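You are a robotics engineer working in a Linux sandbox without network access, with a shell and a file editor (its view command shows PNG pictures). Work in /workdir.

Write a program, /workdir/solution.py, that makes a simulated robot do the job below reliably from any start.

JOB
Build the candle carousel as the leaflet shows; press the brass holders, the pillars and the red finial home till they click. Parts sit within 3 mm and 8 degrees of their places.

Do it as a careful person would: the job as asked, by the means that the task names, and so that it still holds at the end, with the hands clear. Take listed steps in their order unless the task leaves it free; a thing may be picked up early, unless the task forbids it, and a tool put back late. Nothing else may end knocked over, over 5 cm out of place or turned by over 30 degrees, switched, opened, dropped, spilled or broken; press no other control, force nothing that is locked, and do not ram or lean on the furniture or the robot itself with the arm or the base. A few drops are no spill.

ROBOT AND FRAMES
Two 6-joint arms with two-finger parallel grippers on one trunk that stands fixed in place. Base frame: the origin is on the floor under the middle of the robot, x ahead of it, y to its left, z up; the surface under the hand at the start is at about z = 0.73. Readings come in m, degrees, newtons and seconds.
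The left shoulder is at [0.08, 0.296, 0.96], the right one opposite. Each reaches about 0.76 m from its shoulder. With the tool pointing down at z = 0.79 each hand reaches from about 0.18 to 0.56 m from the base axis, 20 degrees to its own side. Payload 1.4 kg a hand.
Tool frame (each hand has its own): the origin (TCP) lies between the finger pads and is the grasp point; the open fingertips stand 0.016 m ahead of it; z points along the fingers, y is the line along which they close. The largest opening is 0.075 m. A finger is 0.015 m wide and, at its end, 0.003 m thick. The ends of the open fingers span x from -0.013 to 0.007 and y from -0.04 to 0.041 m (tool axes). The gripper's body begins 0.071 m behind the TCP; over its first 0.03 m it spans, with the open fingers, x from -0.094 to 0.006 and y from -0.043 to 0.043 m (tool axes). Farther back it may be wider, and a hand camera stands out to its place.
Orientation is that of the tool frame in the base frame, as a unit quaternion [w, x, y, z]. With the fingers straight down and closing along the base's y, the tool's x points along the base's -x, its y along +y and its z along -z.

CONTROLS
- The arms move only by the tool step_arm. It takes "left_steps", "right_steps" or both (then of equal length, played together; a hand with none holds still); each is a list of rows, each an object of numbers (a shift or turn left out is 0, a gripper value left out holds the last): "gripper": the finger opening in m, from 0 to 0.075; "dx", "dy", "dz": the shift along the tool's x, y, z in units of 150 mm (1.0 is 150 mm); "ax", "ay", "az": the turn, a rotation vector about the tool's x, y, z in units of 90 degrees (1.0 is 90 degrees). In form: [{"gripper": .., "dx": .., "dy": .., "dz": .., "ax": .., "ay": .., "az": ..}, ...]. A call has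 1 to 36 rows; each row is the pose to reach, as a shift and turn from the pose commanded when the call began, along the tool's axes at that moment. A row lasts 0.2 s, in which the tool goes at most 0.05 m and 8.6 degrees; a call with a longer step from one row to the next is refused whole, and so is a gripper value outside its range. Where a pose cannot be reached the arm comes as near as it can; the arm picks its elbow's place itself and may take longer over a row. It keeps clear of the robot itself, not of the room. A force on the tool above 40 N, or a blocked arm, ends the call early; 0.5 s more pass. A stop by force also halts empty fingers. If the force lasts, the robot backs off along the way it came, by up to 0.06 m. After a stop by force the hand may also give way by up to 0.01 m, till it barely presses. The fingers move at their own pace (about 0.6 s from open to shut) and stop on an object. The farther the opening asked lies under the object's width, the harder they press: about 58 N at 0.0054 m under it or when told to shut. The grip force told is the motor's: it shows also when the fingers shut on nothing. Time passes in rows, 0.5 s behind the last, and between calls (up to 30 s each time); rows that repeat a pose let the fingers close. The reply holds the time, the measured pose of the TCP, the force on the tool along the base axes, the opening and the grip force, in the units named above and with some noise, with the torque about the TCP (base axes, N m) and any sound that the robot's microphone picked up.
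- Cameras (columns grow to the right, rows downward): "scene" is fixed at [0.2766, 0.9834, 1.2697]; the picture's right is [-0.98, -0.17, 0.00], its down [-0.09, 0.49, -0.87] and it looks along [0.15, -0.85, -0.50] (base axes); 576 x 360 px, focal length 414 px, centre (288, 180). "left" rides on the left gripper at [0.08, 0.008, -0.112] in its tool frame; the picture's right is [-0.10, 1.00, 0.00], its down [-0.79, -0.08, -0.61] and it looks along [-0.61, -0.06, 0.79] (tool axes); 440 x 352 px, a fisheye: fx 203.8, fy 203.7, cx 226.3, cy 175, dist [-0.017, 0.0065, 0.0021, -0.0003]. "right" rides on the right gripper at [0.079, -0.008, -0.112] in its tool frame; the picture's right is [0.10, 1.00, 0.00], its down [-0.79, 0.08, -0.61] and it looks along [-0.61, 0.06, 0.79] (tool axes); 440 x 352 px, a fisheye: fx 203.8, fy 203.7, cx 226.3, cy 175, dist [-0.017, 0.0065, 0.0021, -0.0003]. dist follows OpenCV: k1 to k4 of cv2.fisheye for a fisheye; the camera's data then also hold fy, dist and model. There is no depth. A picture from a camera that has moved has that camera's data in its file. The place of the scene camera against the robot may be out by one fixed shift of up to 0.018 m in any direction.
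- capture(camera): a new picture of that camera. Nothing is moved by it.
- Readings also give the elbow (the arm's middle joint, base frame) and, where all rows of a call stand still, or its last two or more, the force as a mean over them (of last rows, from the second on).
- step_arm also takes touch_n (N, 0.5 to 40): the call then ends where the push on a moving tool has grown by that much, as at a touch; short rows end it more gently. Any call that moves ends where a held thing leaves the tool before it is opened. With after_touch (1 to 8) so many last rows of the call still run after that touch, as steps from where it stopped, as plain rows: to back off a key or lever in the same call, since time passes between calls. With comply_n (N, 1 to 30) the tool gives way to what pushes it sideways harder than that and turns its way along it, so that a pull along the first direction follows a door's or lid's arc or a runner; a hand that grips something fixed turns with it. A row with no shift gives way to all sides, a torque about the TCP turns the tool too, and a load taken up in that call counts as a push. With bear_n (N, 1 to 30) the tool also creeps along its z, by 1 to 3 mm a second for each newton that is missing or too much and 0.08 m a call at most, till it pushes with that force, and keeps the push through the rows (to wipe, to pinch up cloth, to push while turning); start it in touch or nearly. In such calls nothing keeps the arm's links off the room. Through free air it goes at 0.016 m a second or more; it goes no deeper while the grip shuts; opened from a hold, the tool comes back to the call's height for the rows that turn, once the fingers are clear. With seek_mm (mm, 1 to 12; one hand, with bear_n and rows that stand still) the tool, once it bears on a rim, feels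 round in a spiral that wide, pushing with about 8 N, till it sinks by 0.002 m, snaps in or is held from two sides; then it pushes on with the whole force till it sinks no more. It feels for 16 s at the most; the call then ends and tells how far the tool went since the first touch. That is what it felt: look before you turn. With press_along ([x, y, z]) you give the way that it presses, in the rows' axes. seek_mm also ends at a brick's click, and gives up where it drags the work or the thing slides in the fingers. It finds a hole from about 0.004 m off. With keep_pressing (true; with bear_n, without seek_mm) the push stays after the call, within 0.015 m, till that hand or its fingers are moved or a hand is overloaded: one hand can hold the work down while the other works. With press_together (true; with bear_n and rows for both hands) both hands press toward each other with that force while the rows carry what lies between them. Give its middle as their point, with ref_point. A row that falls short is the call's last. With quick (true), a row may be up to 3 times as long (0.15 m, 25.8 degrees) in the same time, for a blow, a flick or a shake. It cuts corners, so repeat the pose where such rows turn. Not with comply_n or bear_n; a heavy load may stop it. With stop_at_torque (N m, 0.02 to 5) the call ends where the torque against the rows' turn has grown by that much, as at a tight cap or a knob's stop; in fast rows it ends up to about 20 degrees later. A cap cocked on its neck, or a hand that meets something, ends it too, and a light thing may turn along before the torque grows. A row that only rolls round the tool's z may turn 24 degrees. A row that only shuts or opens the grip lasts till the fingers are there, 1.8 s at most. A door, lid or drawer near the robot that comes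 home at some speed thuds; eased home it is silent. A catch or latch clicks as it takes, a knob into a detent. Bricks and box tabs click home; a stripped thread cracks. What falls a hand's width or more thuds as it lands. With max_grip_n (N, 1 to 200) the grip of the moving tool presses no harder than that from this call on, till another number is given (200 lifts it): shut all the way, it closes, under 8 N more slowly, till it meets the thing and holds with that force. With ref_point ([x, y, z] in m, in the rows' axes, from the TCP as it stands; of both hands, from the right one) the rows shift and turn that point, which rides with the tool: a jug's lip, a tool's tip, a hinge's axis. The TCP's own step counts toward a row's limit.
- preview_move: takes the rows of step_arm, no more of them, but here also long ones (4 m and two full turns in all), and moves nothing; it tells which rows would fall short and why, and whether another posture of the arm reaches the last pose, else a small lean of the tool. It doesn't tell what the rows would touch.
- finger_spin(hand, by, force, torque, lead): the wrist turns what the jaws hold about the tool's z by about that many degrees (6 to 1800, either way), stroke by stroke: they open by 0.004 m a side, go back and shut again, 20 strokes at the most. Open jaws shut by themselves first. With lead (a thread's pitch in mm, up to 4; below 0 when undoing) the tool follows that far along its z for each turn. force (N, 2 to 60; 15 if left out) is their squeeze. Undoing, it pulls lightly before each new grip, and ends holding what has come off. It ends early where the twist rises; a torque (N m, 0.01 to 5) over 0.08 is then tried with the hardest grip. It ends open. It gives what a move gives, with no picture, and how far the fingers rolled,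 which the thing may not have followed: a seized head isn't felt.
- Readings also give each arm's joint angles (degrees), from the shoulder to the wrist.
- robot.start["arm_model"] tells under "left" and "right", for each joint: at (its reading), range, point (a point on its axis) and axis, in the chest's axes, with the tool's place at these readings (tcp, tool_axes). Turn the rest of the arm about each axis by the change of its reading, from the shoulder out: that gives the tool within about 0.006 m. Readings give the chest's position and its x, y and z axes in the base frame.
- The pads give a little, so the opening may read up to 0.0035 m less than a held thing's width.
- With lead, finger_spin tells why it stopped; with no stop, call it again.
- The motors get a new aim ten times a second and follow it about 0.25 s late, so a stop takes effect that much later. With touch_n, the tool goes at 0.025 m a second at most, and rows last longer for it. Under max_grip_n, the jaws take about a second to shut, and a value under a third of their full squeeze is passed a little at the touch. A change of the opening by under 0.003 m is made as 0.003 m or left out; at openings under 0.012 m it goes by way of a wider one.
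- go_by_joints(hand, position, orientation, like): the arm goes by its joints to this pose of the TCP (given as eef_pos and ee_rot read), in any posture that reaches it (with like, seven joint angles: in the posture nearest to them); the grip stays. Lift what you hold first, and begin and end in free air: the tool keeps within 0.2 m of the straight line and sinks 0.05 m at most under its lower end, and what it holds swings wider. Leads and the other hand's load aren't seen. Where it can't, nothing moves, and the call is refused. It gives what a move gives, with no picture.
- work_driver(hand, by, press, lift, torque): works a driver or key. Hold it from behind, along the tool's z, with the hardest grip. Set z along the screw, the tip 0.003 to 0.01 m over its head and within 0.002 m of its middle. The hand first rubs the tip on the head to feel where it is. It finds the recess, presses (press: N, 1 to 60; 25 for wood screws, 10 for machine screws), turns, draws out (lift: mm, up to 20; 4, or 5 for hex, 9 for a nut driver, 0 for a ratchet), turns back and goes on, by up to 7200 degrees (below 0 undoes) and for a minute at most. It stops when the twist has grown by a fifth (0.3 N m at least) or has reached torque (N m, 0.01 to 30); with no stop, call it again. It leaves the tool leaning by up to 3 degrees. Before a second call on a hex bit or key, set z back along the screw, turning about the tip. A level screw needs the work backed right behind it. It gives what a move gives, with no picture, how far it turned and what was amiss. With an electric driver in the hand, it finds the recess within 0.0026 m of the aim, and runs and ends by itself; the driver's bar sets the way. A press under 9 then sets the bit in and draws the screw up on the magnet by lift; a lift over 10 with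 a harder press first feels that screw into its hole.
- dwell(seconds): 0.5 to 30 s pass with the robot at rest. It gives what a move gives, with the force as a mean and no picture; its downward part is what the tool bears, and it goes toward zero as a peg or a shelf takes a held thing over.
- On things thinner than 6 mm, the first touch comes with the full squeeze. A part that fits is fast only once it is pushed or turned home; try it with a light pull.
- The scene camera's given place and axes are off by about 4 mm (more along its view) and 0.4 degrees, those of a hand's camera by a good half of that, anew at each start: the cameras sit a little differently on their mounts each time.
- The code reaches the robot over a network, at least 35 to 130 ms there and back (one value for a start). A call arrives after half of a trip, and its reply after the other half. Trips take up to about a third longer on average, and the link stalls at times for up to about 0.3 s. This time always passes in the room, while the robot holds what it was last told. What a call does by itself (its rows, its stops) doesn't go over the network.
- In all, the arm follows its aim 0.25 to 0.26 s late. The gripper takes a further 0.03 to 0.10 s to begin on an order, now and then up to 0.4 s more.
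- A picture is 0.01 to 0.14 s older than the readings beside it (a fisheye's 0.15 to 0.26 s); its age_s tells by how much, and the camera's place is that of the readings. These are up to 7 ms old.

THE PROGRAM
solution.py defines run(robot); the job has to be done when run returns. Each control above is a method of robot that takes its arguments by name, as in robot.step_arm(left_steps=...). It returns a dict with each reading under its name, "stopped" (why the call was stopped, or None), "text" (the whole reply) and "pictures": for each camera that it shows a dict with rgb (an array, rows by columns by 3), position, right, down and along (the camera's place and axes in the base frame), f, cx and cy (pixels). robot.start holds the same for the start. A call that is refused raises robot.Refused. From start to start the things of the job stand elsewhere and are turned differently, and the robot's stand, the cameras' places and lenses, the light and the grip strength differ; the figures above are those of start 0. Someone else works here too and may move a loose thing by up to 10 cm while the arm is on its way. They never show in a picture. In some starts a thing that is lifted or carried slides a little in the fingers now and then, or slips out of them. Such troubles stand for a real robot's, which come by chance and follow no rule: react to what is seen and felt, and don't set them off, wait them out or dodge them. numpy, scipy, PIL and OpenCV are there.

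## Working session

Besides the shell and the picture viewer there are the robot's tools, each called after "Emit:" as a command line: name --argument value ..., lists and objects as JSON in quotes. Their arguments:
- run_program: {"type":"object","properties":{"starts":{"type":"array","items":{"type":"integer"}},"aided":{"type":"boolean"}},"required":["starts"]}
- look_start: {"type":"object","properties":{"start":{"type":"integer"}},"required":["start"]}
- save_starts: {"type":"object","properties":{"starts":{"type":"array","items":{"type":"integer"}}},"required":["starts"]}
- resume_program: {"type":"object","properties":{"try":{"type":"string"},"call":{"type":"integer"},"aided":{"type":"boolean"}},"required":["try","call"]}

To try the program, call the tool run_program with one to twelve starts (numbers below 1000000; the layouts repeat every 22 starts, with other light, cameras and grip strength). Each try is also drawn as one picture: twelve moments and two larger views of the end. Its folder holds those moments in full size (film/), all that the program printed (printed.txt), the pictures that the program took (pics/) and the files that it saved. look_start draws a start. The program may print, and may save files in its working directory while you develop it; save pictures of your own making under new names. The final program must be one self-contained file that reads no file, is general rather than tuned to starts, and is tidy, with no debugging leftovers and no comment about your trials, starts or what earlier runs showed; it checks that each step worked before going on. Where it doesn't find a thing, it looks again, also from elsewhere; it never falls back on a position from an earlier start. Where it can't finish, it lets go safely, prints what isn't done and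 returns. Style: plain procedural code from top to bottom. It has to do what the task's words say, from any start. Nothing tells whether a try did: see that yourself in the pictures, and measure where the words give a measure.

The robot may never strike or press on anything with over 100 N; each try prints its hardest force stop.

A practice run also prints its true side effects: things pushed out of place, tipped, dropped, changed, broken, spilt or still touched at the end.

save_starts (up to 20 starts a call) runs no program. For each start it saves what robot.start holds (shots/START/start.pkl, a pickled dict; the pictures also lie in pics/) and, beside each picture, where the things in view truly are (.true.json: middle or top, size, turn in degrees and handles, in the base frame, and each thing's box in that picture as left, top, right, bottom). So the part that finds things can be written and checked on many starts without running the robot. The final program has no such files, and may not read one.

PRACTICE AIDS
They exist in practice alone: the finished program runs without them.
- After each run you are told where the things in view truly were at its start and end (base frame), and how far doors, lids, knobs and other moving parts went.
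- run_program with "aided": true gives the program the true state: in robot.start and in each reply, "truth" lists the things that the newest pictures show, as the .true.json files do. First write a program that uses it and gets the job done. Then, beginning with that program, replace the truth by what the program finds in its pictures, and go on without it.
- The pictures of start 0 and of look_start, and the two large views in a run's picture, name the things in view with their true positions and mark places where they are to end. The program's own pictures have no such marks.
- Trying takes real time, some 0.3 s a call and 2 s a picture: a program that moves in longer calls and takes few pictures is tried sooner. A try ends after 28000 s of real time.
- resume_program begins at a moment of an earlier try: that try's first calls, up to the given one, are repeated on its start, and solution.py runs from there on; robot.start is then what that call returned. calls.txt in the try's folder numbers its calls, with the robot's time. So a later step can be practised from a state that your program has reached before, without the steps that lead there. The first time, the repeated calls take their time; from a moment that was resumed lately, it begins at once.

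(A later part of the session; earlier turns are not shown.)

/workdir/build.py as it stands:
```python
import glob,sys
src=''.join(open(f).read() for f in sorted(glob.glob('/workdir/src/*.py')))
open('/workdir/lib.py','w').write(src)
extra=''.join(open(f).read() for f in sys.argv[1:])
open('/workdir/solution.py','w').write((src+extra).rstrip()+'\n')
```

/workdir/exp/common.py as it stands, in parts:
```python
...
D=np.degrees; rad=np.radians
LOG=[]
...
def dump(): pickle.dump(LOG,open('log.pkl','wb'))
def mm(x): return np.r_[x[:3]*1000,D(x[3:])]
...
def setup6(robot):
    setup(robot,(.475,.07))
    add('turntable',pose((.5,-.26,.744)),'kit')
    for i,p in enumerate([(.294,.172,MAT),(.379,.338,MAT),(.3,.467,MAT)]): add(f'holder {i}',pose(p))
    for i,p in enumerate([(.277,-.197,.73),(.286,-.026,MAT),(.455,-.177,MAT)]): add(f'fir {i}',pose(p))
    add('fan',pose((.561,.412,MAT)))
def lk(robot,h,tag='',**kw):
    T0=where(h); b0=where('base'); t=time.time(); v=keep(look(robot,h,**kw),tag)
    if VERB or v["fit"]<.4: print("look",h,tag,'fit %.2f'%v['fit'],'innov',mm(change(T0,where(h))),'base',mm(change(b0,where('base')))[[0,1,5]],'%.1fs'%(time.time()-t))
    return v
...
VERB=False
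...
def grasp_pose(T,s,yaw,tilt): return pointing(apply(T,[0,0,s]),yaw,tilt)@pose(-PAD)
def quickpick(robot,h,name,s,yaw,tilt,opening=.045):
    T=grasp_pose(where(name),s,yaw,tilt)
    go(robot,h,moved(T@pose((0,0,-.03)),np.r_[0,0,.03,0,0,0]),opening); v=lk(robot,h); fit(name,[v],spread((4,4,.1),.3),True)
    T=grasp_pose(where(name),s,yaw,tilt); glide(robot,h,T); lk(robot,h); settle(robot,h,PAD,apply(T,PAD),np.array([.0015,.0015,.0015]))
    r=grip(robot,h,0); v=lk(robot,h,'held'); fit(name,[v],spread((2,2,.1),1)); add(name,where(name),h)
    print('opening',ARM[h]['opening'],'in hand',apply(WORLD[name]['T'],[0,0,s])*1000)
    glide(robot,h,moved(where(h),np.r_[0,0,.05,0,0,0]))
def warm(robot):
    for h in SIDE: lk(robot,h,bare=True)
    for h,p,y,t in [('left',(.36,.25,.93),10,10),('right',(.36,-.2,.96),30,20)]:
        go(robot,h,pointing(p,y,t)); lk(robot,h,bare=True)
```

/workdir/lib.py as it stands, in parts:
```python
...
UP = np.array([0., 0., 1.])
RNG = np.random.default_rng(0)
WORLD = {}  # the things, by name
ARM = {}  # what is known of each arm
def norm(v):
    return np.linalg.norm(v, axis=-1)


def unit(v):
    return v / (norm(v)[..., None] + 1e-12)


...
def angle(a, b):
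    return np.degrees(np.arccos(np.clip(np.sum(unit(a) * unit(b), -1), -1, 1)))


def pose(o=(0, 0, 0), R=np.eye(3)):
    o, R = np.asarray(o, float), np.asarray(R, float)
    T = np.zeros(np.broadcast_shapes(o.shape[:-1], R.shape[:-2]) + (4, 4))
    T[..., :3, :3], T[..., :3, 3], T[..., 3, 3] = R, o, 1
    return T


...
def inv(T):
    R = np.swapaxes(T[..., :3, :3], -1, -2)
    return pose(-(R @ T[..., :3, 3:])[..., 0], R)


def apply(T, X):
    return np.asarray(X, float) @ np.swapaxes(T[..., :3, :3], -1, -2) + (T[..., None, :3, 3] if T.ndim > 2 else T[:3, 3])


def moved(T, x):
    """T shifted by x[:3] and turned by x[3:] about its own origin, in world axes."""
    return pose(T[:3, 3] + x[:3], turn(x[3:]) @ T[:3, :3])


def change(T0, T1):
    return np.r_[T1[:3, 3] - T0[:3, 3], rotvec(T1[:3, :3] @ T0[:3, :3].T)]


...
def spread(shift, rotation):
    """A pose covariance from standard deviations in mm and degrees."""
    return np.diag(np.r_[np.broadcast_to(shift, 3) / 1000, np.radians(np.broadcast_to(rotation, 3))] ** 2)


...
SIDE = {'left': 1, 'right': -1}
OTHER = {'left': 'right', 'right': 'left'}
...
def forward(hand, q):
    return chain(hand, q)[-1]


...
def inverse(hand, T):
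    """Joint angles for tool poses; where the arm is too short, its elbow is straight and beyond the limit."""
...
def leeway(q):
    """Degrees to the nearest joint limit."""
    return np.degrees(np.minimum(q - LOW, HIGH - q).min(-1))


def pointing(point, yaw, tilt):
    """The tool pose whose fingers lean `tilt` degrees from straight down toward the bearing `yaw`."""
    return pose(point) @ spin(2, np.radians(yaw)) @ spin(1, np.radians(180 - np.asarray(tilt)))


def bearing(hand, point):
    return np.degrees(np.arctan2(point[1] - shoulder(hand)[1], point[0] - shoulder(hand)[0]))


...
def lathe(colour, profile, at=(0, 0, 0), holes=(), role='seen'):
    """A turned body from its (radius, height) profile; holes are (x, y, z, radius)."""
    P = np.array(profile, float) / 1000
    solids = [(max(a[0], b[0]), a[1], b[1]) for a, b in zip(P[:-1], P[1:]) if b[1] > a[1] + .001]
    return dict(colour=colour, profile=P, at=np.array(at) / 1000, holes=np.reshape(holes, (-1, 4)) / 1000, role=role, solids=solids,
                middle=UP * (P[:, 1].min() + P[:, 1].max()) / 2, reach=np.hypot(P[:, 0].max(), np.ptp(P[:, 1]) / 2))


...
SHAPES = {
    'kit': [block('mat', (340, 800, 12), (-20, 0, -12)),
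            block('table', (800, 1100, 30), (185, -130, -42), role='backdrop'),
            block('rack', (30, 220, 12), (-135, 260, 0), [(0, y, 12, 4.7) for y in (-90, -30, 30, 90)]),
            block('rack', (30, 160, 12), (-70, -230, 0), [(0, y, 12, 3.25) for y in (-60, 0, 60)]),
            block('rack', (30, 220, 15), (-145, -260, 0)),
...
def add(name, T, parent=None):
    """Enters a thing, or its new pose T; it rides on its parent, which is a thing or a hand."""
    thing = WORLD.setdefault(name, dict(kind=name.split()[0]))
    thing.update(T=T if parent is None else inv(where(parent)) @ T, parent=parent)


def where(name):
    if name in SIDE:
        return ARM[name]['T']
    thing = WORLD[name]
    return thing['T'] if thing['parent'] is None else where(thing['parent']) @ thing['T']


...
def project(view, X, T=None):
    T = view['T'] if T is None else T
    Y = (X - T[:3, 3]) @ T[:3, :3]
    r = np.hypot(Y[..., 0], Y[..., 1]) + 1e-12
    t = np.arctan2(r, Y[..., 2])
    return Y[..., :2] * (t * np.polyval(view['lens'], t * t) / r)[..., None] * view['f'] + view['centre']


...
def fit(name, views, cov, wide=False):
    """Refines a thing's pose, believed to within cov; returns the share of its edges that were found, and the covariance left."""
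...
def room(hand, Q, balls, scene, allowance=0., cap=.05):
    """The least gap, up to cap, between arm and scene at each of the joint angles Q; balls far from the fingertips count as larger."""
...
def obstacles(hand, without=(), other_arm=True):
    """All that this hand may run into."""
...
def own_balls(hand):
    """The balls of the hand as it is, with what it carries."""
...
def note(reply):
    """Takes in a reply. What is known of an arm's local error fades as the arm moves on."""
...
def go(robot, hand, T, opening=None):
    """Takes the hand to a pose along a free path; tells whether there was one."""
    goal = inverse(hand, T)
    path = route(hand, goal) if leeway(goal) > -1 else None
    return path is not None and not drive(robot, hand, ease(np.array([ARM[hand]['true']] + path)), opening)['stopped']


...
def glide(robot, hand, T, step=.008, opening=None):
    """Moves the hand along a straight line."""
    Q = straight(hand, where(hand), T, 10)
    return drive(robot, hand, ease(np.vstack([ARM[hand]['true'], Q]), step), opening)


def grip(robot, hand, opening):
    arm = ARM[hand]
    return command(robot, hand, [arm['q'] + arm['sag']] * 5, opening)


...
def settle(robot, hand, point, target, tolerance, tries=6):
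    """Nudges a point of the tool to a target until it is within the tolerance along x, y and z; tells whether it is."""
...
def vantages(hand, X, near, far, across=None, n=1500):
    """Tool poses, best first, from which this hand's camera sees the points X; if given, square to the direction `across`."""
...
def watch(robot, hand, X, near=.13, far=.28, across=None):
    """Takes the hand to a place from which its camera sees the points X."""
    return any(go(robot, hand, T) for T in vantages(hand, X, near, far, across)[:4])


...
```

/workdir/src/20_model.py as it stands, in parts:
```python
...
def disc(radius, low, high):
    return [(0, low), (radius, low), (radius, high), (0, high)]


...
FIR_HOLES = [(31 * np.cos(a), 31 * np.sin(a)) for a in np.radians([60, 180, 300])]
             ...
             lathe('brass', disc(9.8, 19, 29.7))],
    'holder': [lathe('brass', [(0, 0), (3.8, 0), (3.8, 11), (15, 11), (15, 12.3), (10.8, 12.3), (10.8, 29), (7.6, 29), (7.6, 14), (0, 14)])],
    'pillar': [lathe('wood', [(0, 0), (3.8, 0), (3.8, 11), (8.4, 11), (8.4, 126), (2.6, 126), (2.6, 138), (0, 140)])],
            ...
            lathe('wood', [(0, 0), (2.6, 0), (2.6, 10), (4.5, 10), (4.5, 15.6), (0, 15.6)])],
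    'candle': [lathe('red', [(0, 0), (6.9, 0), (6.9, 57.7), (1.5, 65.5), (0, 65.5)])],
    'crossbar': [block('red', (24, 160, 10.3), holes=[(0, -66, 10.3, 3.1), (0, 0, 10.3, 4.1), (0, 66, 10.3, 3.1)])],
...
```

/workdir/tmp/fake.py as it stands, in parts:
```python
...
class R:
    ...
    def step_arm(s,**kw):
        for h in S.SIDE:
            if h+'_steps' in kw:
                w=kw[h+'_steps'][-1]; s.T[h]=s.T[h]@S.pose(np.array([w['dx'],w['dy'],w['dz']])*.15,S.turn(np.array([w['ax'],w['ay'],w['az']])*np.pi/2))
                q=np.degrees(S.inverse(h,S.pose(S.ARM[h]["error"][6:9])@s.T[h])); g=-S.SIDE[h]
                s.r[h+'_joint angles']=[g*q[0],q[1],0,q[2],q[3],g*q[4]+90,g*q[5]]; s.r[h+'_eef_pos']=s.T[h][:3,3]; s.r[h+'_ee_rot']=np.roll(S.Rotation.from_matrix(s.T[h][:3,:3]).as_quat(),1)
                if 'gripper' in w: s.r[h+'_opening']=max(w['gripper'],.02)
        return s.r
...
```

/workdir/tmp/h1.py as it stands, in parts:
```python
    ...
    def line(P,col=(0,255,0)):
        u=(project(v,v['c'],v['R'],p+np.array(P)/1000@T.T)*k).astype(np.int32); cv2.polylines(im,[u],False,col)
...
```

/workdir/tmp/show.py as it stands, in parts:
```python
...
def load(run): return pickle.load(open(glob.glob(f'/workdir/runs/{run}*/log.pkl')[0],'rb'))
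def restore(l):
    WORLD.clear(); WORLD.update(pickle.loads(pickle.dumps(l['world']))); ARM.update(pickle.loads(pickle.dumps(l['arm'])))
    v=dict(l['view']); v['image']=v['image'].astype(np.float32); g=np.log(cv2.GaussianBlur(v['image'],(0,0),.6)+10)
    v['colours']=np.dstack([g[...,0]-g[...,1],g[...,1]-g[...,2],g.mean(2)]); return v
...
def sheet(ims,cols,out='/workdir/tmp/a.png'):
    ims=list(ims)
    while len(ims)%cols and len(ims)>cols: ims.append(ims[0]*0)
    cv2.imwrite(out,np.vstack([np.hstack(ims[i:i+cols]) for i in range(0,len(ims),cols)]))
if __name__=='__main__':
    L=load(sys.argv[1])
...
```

```bash
cd /workdir && cat >> exp/common.py <<'EOF'
def extra(r): return [l for l in r['text'].split('\n') if not l.startswith(('left','right','chest','time'))]
def resync(robot,h):
    arm=ARM[h]; q=arm['q']+arm['sag']; T=forward(h,q)
    r=note(robot.go_by_joints(hand=h,position=(T[:3,3]-arm['error'][6:9]).tolist(),orientation=np.roll(Rotation.from_matrix(T[:3,:3]).as_quat(),1).tolist()))
    arm['aim'],arm['still']=q,False; return r
EOF
cat > exp/e5.py <<'EOF'
def run(robot):
    global VERB
    setup6(robot); warm(robot); h='left'; arm=ARM[h]
    for name,hole,tilt,off in (('holder 0',(-.061,.061),0,(1.5,0)),('holder 1',(.061,.061),25,(0,1.5))):
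        go(robot,'right',pointing((.3,-.2,.96),30,20))
        quickpick(robot,h,name,.026,bearing(h,where(name)[:3,3]),tilt)
        seat=where('base')@pose(hole+(.020,))
        go(robot,h,grasp_pose(seat,.026+.02,bearing(h,seat[:3,3]),tilt))
        X=apply(seat,[(x,y,z) for x,y in[(.01,0),(-.01,0),(0,.01),(0,-.01)] for z in(.002,.012,.03)]); watch(robot,'right',X,across=unit(X[0]-(where(h)@arm['mount'])[:3,3]))
        def state(tag,r=None): print(tag,'tip',mm(change(seat,where(name)))[:3],'tilt',D(where(name)[:2,2]),'F',arm['force'],*([r['stopped'],extra(r),r['time']] if r else []))
        def measure(tag,touched=False):
            vs=[lk(robot,h,tag,touched=touched),lk(robot,'right',tag,touched=touched)]; f,c=fit(name,vs,spread(2,4) if touched else spread(.5,.3),touched); state(tag+' %.2f'%f)
        measure('hover')
        glide(robot,h,moved(where(h),np.r_[apply(seat,np.r_[off,3]/1000)-where(name)[:3,3],0,0,0])); measure('low')
        tip=WORLD[name]['T'][:3,3]
        settle(robot,h,tip,apply(seat,np.r_[off,2]/1000),np.array([.0005,.0005,.002]),4); state('aimed')
        along=forward(h,arm['aim'])[:3,:3].T@-UP
        r=note(robot.step_arm(left_steps=[{}]*10,bear_n=20,seek_mm=3,press_along=along.tolist())); arm['still']=False; state('seek',r)
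        measure('after',True)
        r=note(robot.step_arm(left_steps=[{}]*10,bear_n=28,press_along=along.tolist())); arm['still']=False; state('bear',r)
        measure('after2',True)
        grip(robot,h,.04); add(name,where(name),'base'); glide(robot,h,moved(where(h),np.r_[0,0,.04,0,0,0])); q=arm['q'].copy(); r=resync(robot,h); print('resync moved',D(arm['q']-q),extra(r)); measure('free',True)
    dump()
EOF
python build.py exp/common.py exp/e5.py
```

```text
(no output)
```

Emit:
run_program --starts '[6]'

```text
start 6: the program ran to its end; ended at 161 s after 82 calls; force stops 2, the hardest at 76 N; side effects: none; picture: runs/015_start6/film.png
truly, at the start (base frame, m): carousel base middle [0.475, 0.07, 0.757], turned -90.0 degrees; small candle middle [0.33, -0.1, 0.774], turned -90.0 degrees; small candle middle [0.33, -0.16, 0.774], turned -90.0 degrees; small candle middle [0.33, -0.22, 0.774], turned -90.0 degrees; small candle middle [0.33, -0.28, 0.774], turned -90.0 degrees; white turntable middle [0.5, -0.26, 0.837], turned -90.0 degrees; wooden fir middle [0.277, -0.197, 0.76], turned 24.0 degrees; wooden fir middle [0.286, -0.026, 0.772], turned -75.0 degrees; wooden fir middle [0.455, -0.177, 0.772], turned -54.0 degrees; red crossbar middle [0.593, -0.17, 0.759], turned -90.0 degrees; fan wheel middle [0.561, 0.412, 0.757], turned 18.0 degrees; turned pillar middle [0.5, -0.095, 0.815], turned -90.0 degrees; turned pillar middle [0.5, -0.16, 0.815], turned -90.0 degrees; brass candle holder middle [0.294, 0.172, 0.756], turned 8.0 degrees; brass candle holder middle [0.3, 0.467, 0.756], turned -169.0 degrees; brass candle holder middle [0.379, 0.338, 0.756], turned -78.0 degrees
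truly, at the end (base frame, m): carousel base middle [0.476, 0.07, 0.757], turned -90.0 degrees; small candle middle [0.33, -0.1, 0.774], turned -90.0 degrees; white turntable middle [0.5, -0.26, 0.837], turned -90.0 degrees; wooden fir middle [0.286, -0.026, 0.772], turned -75.0 degrees; wooden fir middle [0.455, -0.177, 0.772], turned -54.0 degrees; red crossbar middle [0.593, -0.17, 0.759], turned -90.0 degrees; fan wheel middle [0.561, 0.412, 0.757], turned 18.0 degrees; turned pillar middle [0.5, -0.095, 0.815], turned -90.0 degrees; turned pillar middle [0.5, -0.16, 0.815], turned -90.0 degrees; brass candle holder middle [0.435, 0.13, 0.775], turned 24.0 degrees; brass candle holder middle [0.3, 0.467, 0.756], turned -169.0 degrees; brass candle holder middle [0.607, 0.151, 0.756], turned -31.0 degrees; brass candle holder middle [0.292, 0.054, 0.756], turned -65.0 degrees; carousel board middle [0.455, 0.07, 0.75], turned -90.0 degrees; carousel leaflet middle [0.765, 0.025, 0.863], turned -97.0 degrees
opening 0.0202 in hand [-1.7   0.59  7.66]
hover 0.47 tip [ 0.69  2.92 22.07] tilt [-0.17  0.25] F [-3.2  0.6  1.3]
low 0.54 tip [2.16 1.1  1.84] tilt [-0.33  0.27] F [-0.4  0.3  1.1]
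aimed tip [ 1.3  -0.36  2.44] tilt [-0.1  0.7] F [ 0.6 -0.1 -0.8]
seek tip [ 5.96 -2.14 -0.81] tilt [-0.98  1.02] F [ 2.2 -1.9 11.4] None ['the left tool went since the first touch: [0.0002, 0.0, -0.0001]'] 68.7
after 0.62 tip [ 6.54 -1.93 -0.68] tilt [-4.63  1.07] F [ 2.1 -1.9 12.1]
bear tip [ 6.53 -1.91 -2.68] tilt [-4.84  1.07] F [-1.2  0.4 24.5] None [] 73.0
after2 0.60 tip [ 7.29 -2.34 -0.82] tilt [-6.96  4.  ] F [ 0.2  0.1 26.7]
resync moved [-0.    0.11 -0.   -0.1  -0.04  0.  ] ['stops so far: 1, the hardest at 76 N']
free 0.28 tip [ 17.58  -4.93 -11.76] tilt [-4.35  9.12] F [-1.5  1.1 -0.8]
opening 0.0209 in hand [-3.05  0.07  8.15]
hover 0.62 tip [ 0.8  -1.69 22.09] tilt [-0.84 -0.26] F [-4.3  2.  -0.3]
low 0.53 tip [-0.38 -0.4   5.34] tilt [-0.84 -0.19] F [-0.8  0.   1. ]
aimed tip [-0.17  1.34  3.13] tilt [-0.82 -0.63] F [ 0.7 -0.5  0. ]
seek tip [ 7.06 -1.68 -0.29] tilt [-6.96  1.71] F [0.6 0.5 8.7] None ['the left tool went since the first touch: [0.0001, 0.0002, -0.0005]', 'stops so far: 1, the hardest at 76 N'] 148.3
after 0.57 tip [ 7.55 -1.77  0.63] tilt [-7.09  1.76] F [-0.4  0.7  8. ]
bear tip [27.08 -8.01 -3.45] tilt [-11.11   2.95] F [-8.7  5.1 23.1] None ['stops so far: 1, the hardest at 76 N'] 152.6
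look right after2 fit 0.38 innov [-0.74 -0.56 -0.49  0.1  -0.21  0.07] base [-0.02  1.02 -0.01] 1.1s
after2 0.41 tip [26.33 -8.66 -0.6 ] tilt [-9.23  0.93] F [-9.1  3.6 23.3]
resync moved [ 0.08  0.06  0.02 -0.02  0.01 -0.02] ['stops so far: 2, the hardest at 76 N']
free 0.11 tip [ 31.09 -11.66 -10.29] tilt [-11.95   2.8 ] F [-0.1 -0.8 -0.3]
```

```bash
cd /workdir && sed -n 28,82p runs/015_start6/calls.txt | tr '\n' ';' ; python tmp/show.py 015; python tmp/show.py 015 4 45 4 7:holder_0 8:holder_0 9:holder_0 10:holder_0 11:holder_0 12:holder_0 13:holder_0 14:holder_0 15:holder_0 16:holder_0
```

```text
28 47.6 s step_arm;29 48.8 s dwell;30 48.9 s capture;31 49.0 s capture;32 50.3 s step_arm;33 68.7 s step_arm;34 69.8 s dwell;35 70.0 s capture;36 70.2 s capture;37 73.0 s step_arm;38 74.2 s dwell;39 74.5 s capture;40 74.7 s capture;41 75.9 s step_arm;42 78.8 s step_arm;43 79.6 s go_by_joints;44 80.7 s dwell;45 80.8 s capture;46 81.1 s capture;47 86.5 s step_arm;48 93.8 s step_arm;49 94.9 s dwell;50 95.0 s capture;51 100.8 s step_arm;52 101.9 s dwell;53 102.0 s capture;54 103.3 s step_arm;55 105.0 s step_arm;56 106.1 s dwell;57 106.2 s capture;58 110.9 s step_arm;59 117.3 s step_arm;60 123.0 s step_arm;61 124.1 s dwell;62 124.2 s capture;63 124.5 s capture;64 126.7 s step_arm;65 127.8 s dwell;66 128.0 s capture;67 128.1 s capture;68 129.4 s step_arm;69 148.3 s step_arm;70 149.4 s dwell;71 149.5 s capture;72 149.8 s capture;73 152.6 s step_arm;74 153.7 s dwell;75 153.8 s capture;76 154.1 s capture;77 155.2 s step_arm;78 158.2 s step_arm;79 159.0 s go_by_joints;80 160.1 s dwell;81 160.2 s capture;82 160.6 s capture;[(0, ''), (1, ''), (2, ''), (3, ''), (4, ''), (5, ''), (6, 'held'), (7, 'hover'), (8, 'hover'), (9, 'low'), (10, 'low'), (11, 'after'), (12, 'after'), (13, 'after2'),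 (14, 'after2'), (15, 'free'), (16, 'free'), (17, ''), (18, ''), (19, 'held'), (20, 'hover'), (21, 'hover'), (22, 'low'), (23, 'low'), (24, 'after'), (25, 'after'), (26, 'after2'), (27, 'after2'), (28, 'free'), (29, 'free')]
```

View /workdir/tmp/a.png

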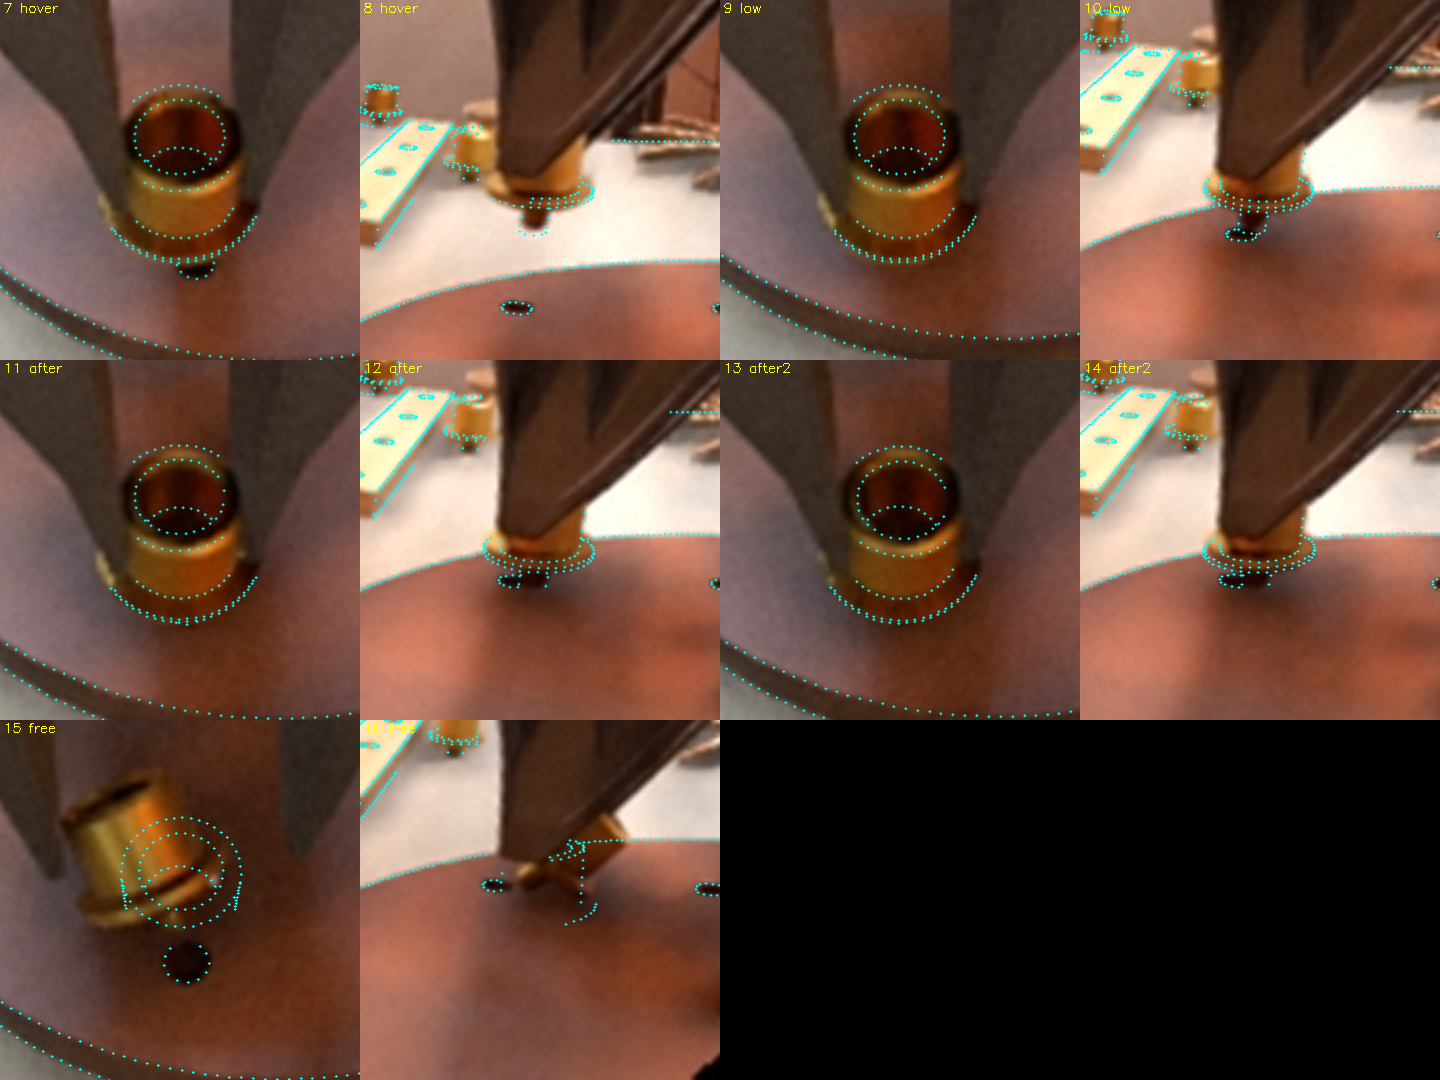

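```bash
cd /workdir
cat > exp/e6.py <<'EOF'
def close(robot,o,X,near=.07,far=.12,n=2):
    used=[]
    for T in vantages(o,X,near,far,n=20000):
        eye=(T@ARM[o]['mount'])[:3,3]; d=unit(X.mean(0)-eye)
        if d[2]<-.5 or any(angle(d,u)<25 for u in used): continue
        if go(robot,o,T):
            used.append(d); yield lk(robot,o,'close')
            if len(used)==n: return
def run(robot):
    setup6(robot); warm(robot)
    park={'left':pointing((.3,.3,.96),-10,20),'right':pointing((.3,-.3,.98),10,20)}
    for h,name,s,tilt,pts in (('left','holder 0',.026,10,(0,.006,.012)),('right','fir 1',.03,10,(0,.008,.016)),('right','candle 0',.045,10,(0,.01)),('right','pillar 0',.1,35,(0,.006,.014)),('right','turntable',.15,35,(0,.01,.022))):
        o=OTHER[h]; go(robot,o,park[o]); T0=where(name)
        quickpick(robot,h,name,s,bearing(h,T0[:3,3]),tilt,.04); back=where(h)
        spot=pose((.33,.1,.79))
        ok=go(robot,h,grasp_pose(spot,s,bearing(h,spot[:3,3]),tilt)); lk(robot,h); print(name,ok)
        for v in close(robot,o,apply(where(name),[(0,0,z) for z in pts]),.06,.11): LOG[-1]['tag']=name; print(len(LOG)-1,'dist %.3f'%norm(v['T'][:3,3]-where(name)[:3,3]))
        go(robot,o,park[o]); go(robot,h,pointing(apply(back,[0,0,0])+[0,0,.0],bearing(h,T0[:3,3]),tilt))
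        if name!='turntable':
            drop=pose((.3,-.42+.03*len(LOG)/20,.75)) if h=='right' else pose((.33,.4,.755))
            go(robot,h,grasp_pose(drop,s,bearing(h,drop[:3,3]),10)); grip(robot,h,.05); del WORLD[name]; glide(robot,h,moved(where(h),np.r_[0,0,.06,0,0,0]))
    dump()
EOF
python build.py exp/common.py exp/e6.py
```

```text
(no output)
```

Emit:
run_program --starts '[6]'

```text
start 6: the program ran to its end; ended at 245 s after 110 calls; force stops 0; side effects: carousel rotor is still touched; carousel rotor does not stay where it was left; picture: runs/016_start6/film.png
truly, at the start (base frame, m): carousel base middle [0.475, 0.07, 0.757], turned -90.0 degrees; small candle middle [0.33, -0.1, 0.774], turned -90.0 degrees; small candle middle [0.33, -0.16, 0.774], turned -90.0 degrees; small candle middle [0.33, -0.22, 0.774], turned -90.0 degrees; small candle middle [0.33, -0.28, 0.774], turned -90.0 degrees; white turntable middle [0.5, -0.26, 0.837], turned -90.0 degrees; wooden fir middle [0.277, -0.197, 0.76], turned 24.0 degrees; wooden fir middle [0.286, -0.026, 0.772], turned -75.0 degrees; wooden fir middle [0.455, -0.177, 0.772], turned -54.0 degrees; red crossbar middle [0.593, -0.17, 0.759], turned -90.0 degrees; fan wheel middle [0.561, 0.412, 0.757], turned 18.0 degrees; turned pillar middle [0.5, -0.095, 0.815], turned -90.0 degrees; turned pillar middle [0.5, -0.16, 0.815], turned -90.0 degrees; brass candle holder middle [0.294, 0.172, 0.756], turned 8.0 degrees; brass candle holder middle [0.3, 0.467, 0.756], turned -169.0 degrees; brass candle holder middle [0.379, 0.338, 0.756], turned -78.0 degrees
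truly, at the end (base frame, m): carousel base middle [0.475, 0.07, 0.757], turned -90.0 degrees; small candle middle [0.334, -0.418, 0.737], turned -108.0 degrees; small candle middle [0.33, -0.16, 0.774], turned -90.0 degrees; small candle middle [0.33, -0.22, 0.774], turned -90.0 degrees; small candle middle [0.33, -0.28, 0.774], turned -90.0 degrees; white turntable middle [0.494, -0.26, 0.877], turned -93.0 degrees; wooden fir middle [0.277, -0.197, 0.76], turned 24.0 degrees; wooden fir middle [0.25, -0.445, 0.742], turned 40.0 degrees; wooden fir middle [0.455, -0.177, 0.772], turned -54.0 degrees; red crossbar middle [0.593, -0.17, 0.759], turned -90.0 degrees; fan wheel middle [0.561, 0.412, 0.757], turned 18.0 degrees; turned pillar middle [0.367, -0.366, 0.739], turned -117.0 degrees; turned pillar middle [0.5, -0.16, 0.815], turned -90.0 degrees; brass candle holder middle [0.292, 0.171, 0.756], turned 6.0 degrees; brass candle holder middle [0.3, 0.467, 0.756], turned -169.0 degrees; brass candle holder middle [0.379, 0.338, 0.756], turned -78.0 degrees
opening 0.0202 in hand [-1.4  -0.02  7.07]
holder 0 True
opening 0.0241 in hand [-0.55 -0.01  7.1 ]
fir 1 True
opening 0.0126 in hand [-1.75 -0.05  8.57]
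candle 0 True
opening 0.0169 in hand [-3.36 -0.09  6.95]
pillar 0 True
opening 0.0065 in hand [-0.96  0.09  8.03]
turntable True
```

```bash
cd /workdir && cat > exp/e6.py <<'EOF'
def close(robot,o,X,axis,near=.05,far=.085,n=2,N=60000):
    mount=ARM[o]['mount']; target=X.mean(0)
    R=Rotation.random(N,random_state=1).as_matrix(); s=unit(np.column_stack([RNG.uniform(-.6,.6,N),RNG.uniform(-.6,0,N),np.ones(N)])); reach=RNG.uniform(near,far,N)
    C=pose(target-(R@s[...,None])[...,0]*reach[:,None],R); T=C@inv(mount); Q=inverse(o,T); d=unit(target-C[:,:3,3])
    good=(leeway(Q)>4)&(np.abs(d@axis)<.3)&(d[:,2]<-.45)
    T,Q,d,reach=T[good],Q[good],d[good],reach[good]; gap=room(o,Q,own_balls(o),obstacles(o)); used=[]
    print(good.sum(),(gap>.02).sum())
    for i in np.argsort(reach):
        if gap[i]<.02 or any(angle(d[i],u)<20 for u in used): continue
        if go(robot,o,T[i]):
            used.append(d[i]); yield lk(robot,o,'close')
            if len(used)==n: return
def run(robot):
    setup6(robot); warm(robot)
    park={'left':pointing((.3,.3,.96),-10,20),'right':pointing((.3,-.3,.98),10,20)}
    for h,name,s,tilt,pts in (('left','holder 0',.026,10,(0,.006,.012)),('right','fir 1',.03,10,(0,.008,.016)),('right','pillar 0',.06,35,(0,.006,.014)),('right','turntable',.1,35,(0,.01,.022))):
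        o=OTHER[h]; go(robot,o,park[o]); T0=where(name)
        quickpick(robot,h,name,s,bearing(h,T0[:3,3]),tilt,.04)
        spot=np.array((.4,.08*SIDE[h],.93))
        ok=go(robot,h,pointing(spot,bearing(h,spot),tilt+45)); lk(robot,h); print(name,ok)
        for v in close(robot,o,apply(where(name),[(0,0,z) for z in pts]),where(name)[:3,2]): LOG[-1]['tag']=name; print(len(LOG)-1,'dist %.3f'%norm(v['T'][:3,3]-where(name)[:3,3]))
        go(robot,o,park[o])
        if name!='turntable':
            drop=pose((.3,-.42+.03*len(LOG)/20,.75)) if h=='right' else pose((.33,.4,.765))
            go(robot,h,grasp_pose(drop,s,bearing(h,drop[:3,3]),10)); grip(robot,h,.05); del WORLD[name]; glide(robot,h,moved(where(h),np.r_[0,0,.06,0,0,0]))
    dump()
EOF
python build.py exp/common.py exp/e6.py && python tmp/fake.py 2>&1 | tail -20
```

```text
look right held fit 0.08 innov [0. 0. 0. 0. 0. 0.] base [-0.  0. -0.] 0.1s
opening 0.02 in hand [ 4.68 -1.26  8.55]
look right  fit 0.04 innov [0. 0. 0. 0. 0. 0.] base [-0. -0.  0.] 0.1s
pillar 0 True
542 34
look left close fit 0.08 innov [0. 0. 0. 0. 0. 0.] base [0. 0. 0.] 0.1s
18 dist 0.057
look left close fit 0.09 innov [0. 0. 0. 0. 0. 0.] base [-0. -0.  0.] 0.1s
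19 dist 0.066
look right  fit 0.11 innov [0. 0. 0. 0. 0. 0.] base [ 0. -0.  0.] 0.1s
look right  fit 0.13 innov [0. 0. 0. 0. 0. 0.] base [0. 0. 0.] 0.2s
look right held fit 0.12 innov [0. 0. 0. 0. 0. 0.] base [ 0. -0. -0.] 0.1s
opening 0.02 in hand [-0.97 -0.38  9.24]
look right  fit 0.06 innov [0. 0. 0. 0. 0. 0.] base [-0.  0. -0.] 0.1s
turntable True
488 3
look left close fit 0.12 innov [0. 0. 0. 0. 0. 0.] base [-0. -0. -0.] 0.1s
24 dist 0.083
look left close fit 0.09 innov [0. 0. 0. 0. 0. 0.] base [-0.  0.  0.] 0.1s
25 dist 0.082
```

Emit:
run_program --starts '[6]'

```text
start 6: the program ran to its end; ended at 262 s after 110 calls; force stops 0; side effects: carousel rotor is still touched; picture: runs/017_start6/film.png
truly, at the start (base frame, m): carousel base middle [0.475, 0.07, 0.757], turned -90.0 degrees; small candle middle [0.33, -0.1, 0.774], turned -90.0 degrees; small candle middle [0.33, -0.16, 0.774], turned -90.0 degrees; small candle middle [0.33, -0.22, 0.774], turned -90.0 degrees; small candle middle [0.33, -0.28, 0.774], turned -90.0 degrees; white turntable middle [0.5, -0.26, 0.837], turned -90.0 degrees; wooden fir middle [0.277, -0.197, 0.76], turned 24.0 degrees; wooden fir middle [0.286, -0.026, 0.772], turned -75.0 degrees; wooden fir middle [0.455, -0.177, 0.772], turned -54.0 degrees; red crossbar middle [0.593, -0.17, 0.759], turned -90.0 degrees; fan wheel middle [0.561, 0.412, 0.757], turned 18.0 degrees; turned pillar middle [0.5, -0.095, 0.815], turned -90.0 degrees; turned pillar middle [0.5, -0.16, 0.815], turned -90.0 degrees; brass candle holder middle [0.294, 0.172, 0.756], turned 8.0 degrees; brass candle holder middle [0.3, 0.467, 0.756], turned -169.0 degrees; brass candle holder middle [0.379, 0.338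, 0.756], turned -78.0 degrees
truly, at the end (base frame, m): carousel base middle [0.475, 0.07, 0.757], turned -90.0 degrees; small candle middle [0.33, -0.1, 0.774], turned -90.0 degrees; small candle middle [0.33, -0.16, 0.774], turned -90.0 degrees; small candle middle [0.33, -0.22, 0.774], turned -90.0 degrees; small candle middle [0.33, -0.28, 0.774], turned -90.0 degrees; white turntable middle [0.405, -0.078, 0.903], turned -61.0 degrees; wooden fir middle [0.277, -0.197, 0.76], turned 24.0 degrees; wooden fir middle [0.344, -0.428, 0.742], turned -86.0 degrees; wooden fir middle [0.455, -0.177, 0.772], turned -54.0 degrees; red crossbar middle [0.593, -0.17, 0.759], turned -90.0 degrees; fan wheel middle [0.561, 0.412, 0.757], turned 18.0 degrees; turned pillar middle [0.371, -0.355, 0.739], turned -104.0 degrees; turned pillar middle [0.5, -0.16, 0.815], turned -90.0 degrees; brass candle holder middle [0.327, 0.402, 0.768], turned 56.0 degrees; brass candle holder middle [0.3, 0.467, 0.756], turned -169.0 degrees; brass candle holder middle [0.379, 0.338, 0.756], turned -78.0 degrees
opening 0.0202 in hand [-3.25  0.89  7.54]
holder 0 True
585 0
opening 0.0241 in hand [-2.36 -0.24  8.48]
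fir 1 True
600 7
12 dist 0.077
opening 0.0169 in hand [-3.07 -0.33  7.68]
pillar 0 True
557 37
17 dist 0.056
18 dist 0.068
opening 0.0068 in hand [4.78 0.36 8.49]
turntable True
436 4
23 dist 0.085
```

```bash
cd /workdir && python tmp/show.py 017 2 0 2 12n 17n 18n 23n
```

```text
(no output)
```

View /workdir/tmp/a.png

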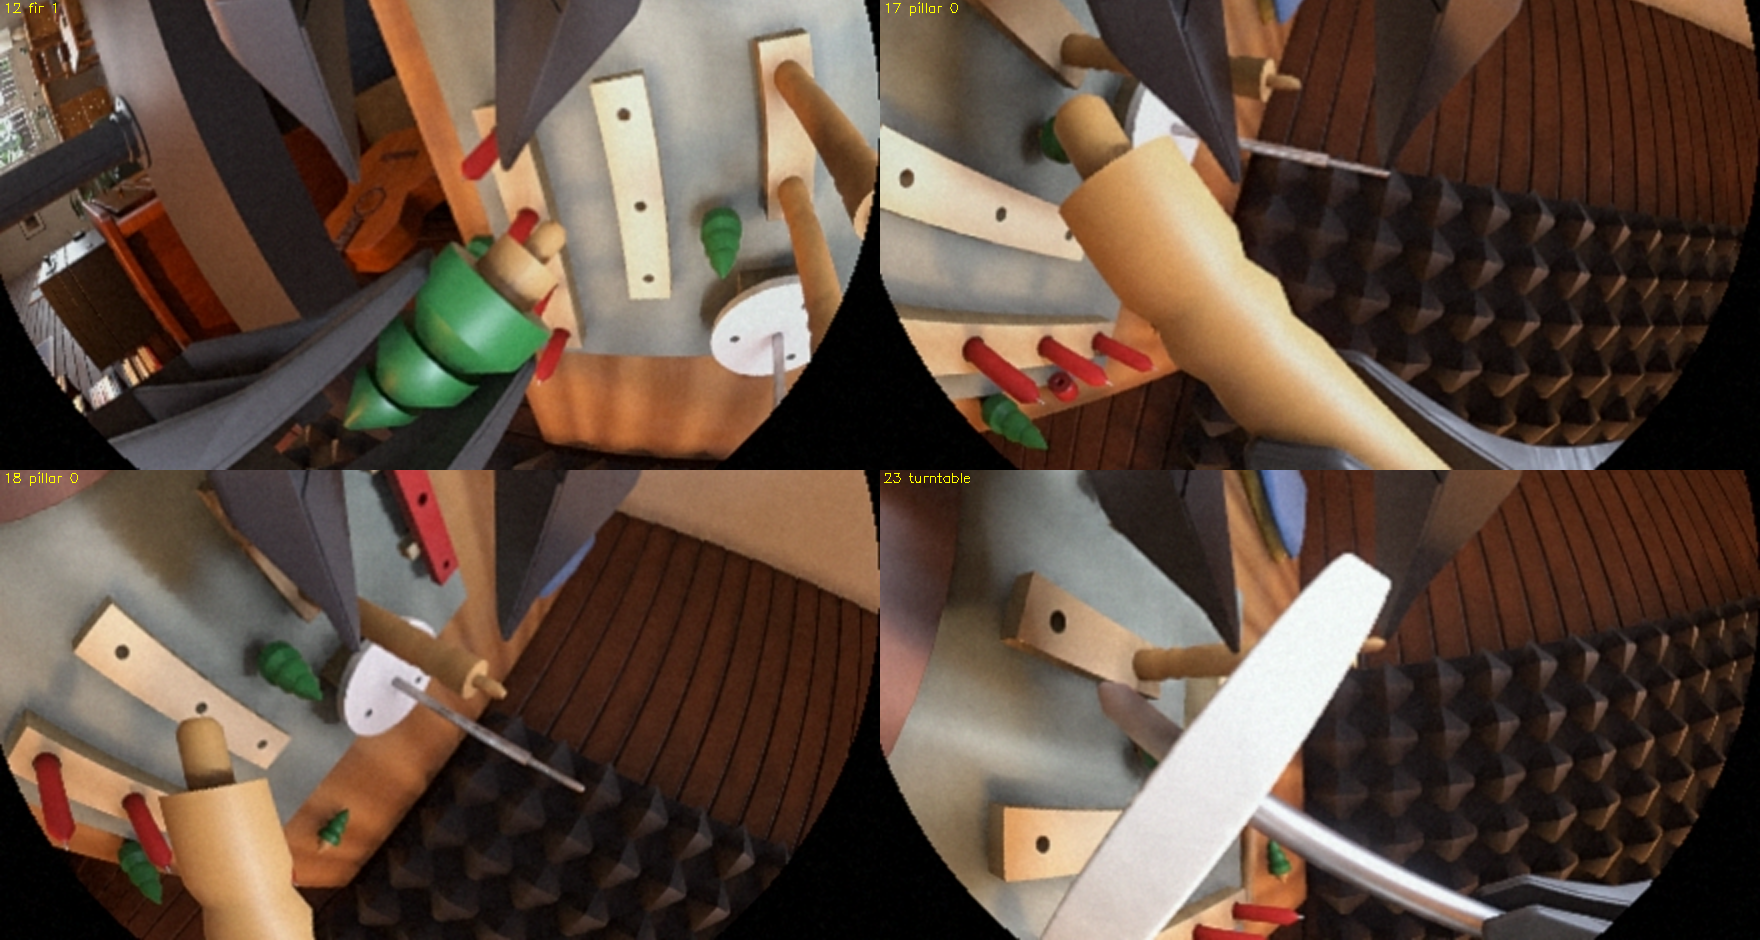

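```bash
cd /workdir && cat > tmp/rect.py <<'EOF'
import sys; sys.path.insert(0,'/workdir/tmp')
from show import *
def rectified(v,T,z0,z1,R,k=12):
    """picture in (radius, height) coordinates: each column is the tangent ray of that radius"""
    eye=v['T'][:3,3]; e=apply(inv(T),eye); a=np.arctan2(e[1],e[0]); d=np.hypot(e[0],e[1])
    r,z=np.meshgrid(np.arange(-R*k,R*k)/k/1000,np.arange(z1*k,z0*k,-1)/k/1000)
    b=a+np.arccos(r/d); X=apply(T,np.stack([r*np.cos(b),r*np.sin(b),z],-1).reshape(-1,3)).reshape(r.shape+(3,))
    im=cv2.remap(v['image'],project(v,X).astype(np.float32),None,cv2.INTER_CUBIC).clip(0,255).astype(np.uint8)[...,::-1].copy()
    for zz in range(int(np.ceil(z0/5))*5,z1,5):
        y=int((z1-zz)*k); cv2.line(im,(0,y),(10,y),(255,255,0),1); cv2.putText(im,str(zz),(12,y+4),0,.4,(255,255,0),1)
        for rr in range(-R//5*5,R+1,5): cv2.circle(im,(int((rr+R)*k),y),1,(255,255,0),-1)
    return im
def profile(im,kind,z1,R,k=12):
    for b in SHAPES[kind]:
        if 'profile' in b:
            for s in(-1,1): cv2.polylines(im,[np.column_stack([(s*b['profile'][:,0]*1000+R)*k,(z1-b['profile'][:,1]*1000)*k]).round().astype(np.int32)],False,(255,0,255),1)
    return im
if __name__=='__main__':
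    L=load('017'); ims=[]
    SHAPES['pillar']=[lathe('wood',[(0,0),(2.3,0),(3.8,2),(3.8,11),(9,11),(9,25),(7.3,30),(8.8,36),(7,44),(8.4,90),(8.4,126),(2.6,126),(2.6,138),(0,140)])]
    for i,n in ((12,'fir 1'),(17,'pillar 0'),(18,'pillar 0'),(23,'turntable')):
        v=restore(L[i]); c=np.diag([1e-5]*3+[1e-4]*3)*.6; d=unit(where(n)[:3,3]-v['T'][:3,3]); c[:3,:3]-=np.outer(d,d)*.5e-5
        print(fit(n,[v],c,True)[0],v['fit']); ims.append(profile(rectified(v,where(n),-5,65,18),n.split()[0],65,18))
    sheet(ims,4)
EOF
python tmp/rect.py
```

```text
0.3448790149906482 0.5993229614539206
0.5162056603159559 0.661272838887945
0.5220079128954346 0.6633245616601123
0.45604121788046936 0.5915333835406847
```

View /workdir/tmp/a.png

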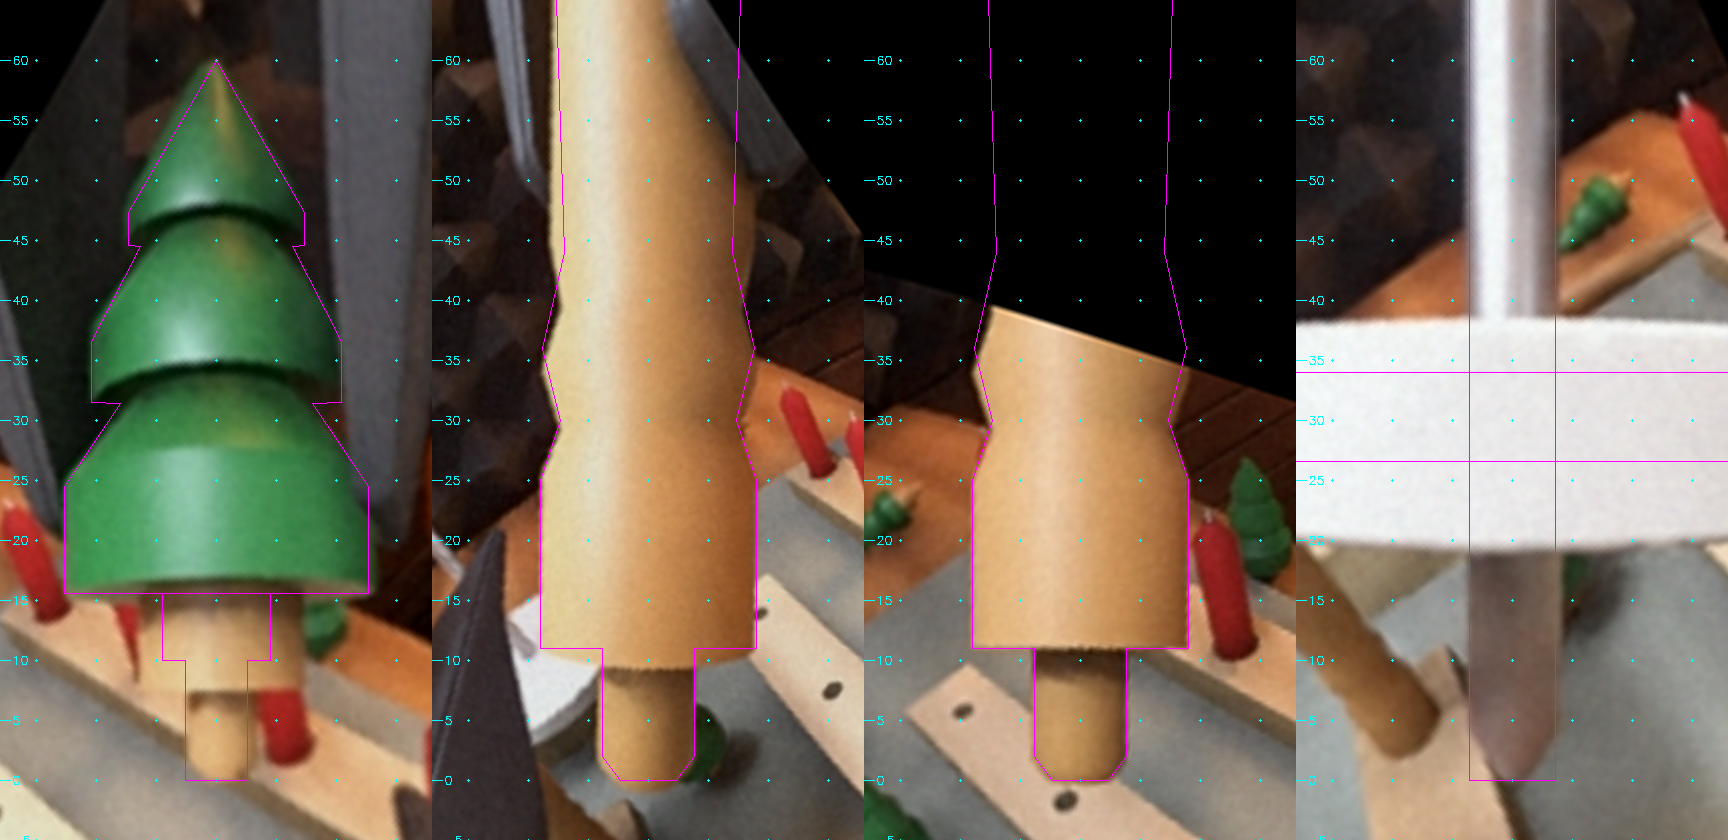

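```bash
cd /workdir && python - <<'EOF'
import re
p='src/20_model.py'; s=open(p).read()
a=s.index("    'holder': [lathe"); b=s.index("    'candle': [lathe")
s=s[:a]+"""    'holder': [lathe('brass', [(0, 0), (2.3, 0), (3.9, 1.7), (3.9, 11), (15, 11), (15, 12.3), (10.8, 12.3), (10.8, 29), (7.6, 29), (7.6, 14), (0, 14)])],
    'pillar': [lathe('wood', [(0, 0), (2.3, 0), (3.9, 1.7), (3.9, 11), (9, 11), (9, 25), (7.6, 29.5), (9, 34), (7.6, 39.5), (8.4, 44), (8.4, 126),
                              (2.6, 126), (2.6, 138), (0, 140)])],
    'turntable': [lathe('white', disc(48.2, 26.6, 34), holes=[(x, y, 34, 3) for x, y in FIR_HOLES]),
                  lathe('steel', [(0, 0), (.8, 0), (3.9, 4.5), (3.9, 30), (3.6, 30), (3.6, 146), (2, 146), (2, 186), (0, 186)])],
    'fir': [lathe('green', [(0, 16), (13, 16), (13, 25), (8.3, 32), (10.5, 32), (10.5, 37), (6, 45), (7.3, 45), (7.3, 47.5), (.6, 60), (0, 60)]),
            lathe('wood', [(0, 0), (1.2, 0), (2.5, 1.5), (2.5, 7), (6.5, 7), (6.5, 16), (0, 16)])],
"""+s[b:]
open(p,'w').write(s)
EOF
python build.py; cat > tmp/r2.py <<'EOF'
import sys; sys.path.insert(0,'/workdir/tmp')
from rect import *
L=load('017'); ims=[]
for i,n,z1 in ((17,'pillar 1',145),(18,'pillar 1',145),(12,'pillar 1',145),(23,'pillar 1',145),(17,'turntable',190),(18,'turntable',190),(12,'candle 2',100),(17,'candle 1',100),(18,'candle 1',100)):
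    v=restore(L[i]); v['mask'][:]=1
    print(fit(n,[v],spread(1,.5))[0],v['fit']); ims.append(profile(rectified(v,where(n),z1-110,z1,12,8),n.split()[0],z1,12,8))
sheet(ims,9)
EOF
python tmp/r2.py
```

```text
0.45507214996893297 0.661272838887945
0.4722279065660194 0.6633245616601123
0.6462619736124791 0.5993229614539206
0.6770018947461431 0.5915333835406847
0.5317895191090974 0.661272838887945
0.7339717774801733 0.6633245616601123
0.5836163300014647 0.5993229614539206
0.8085238266096803 0.661272838887945
0.7863428265666456 0.6633245616601123
```

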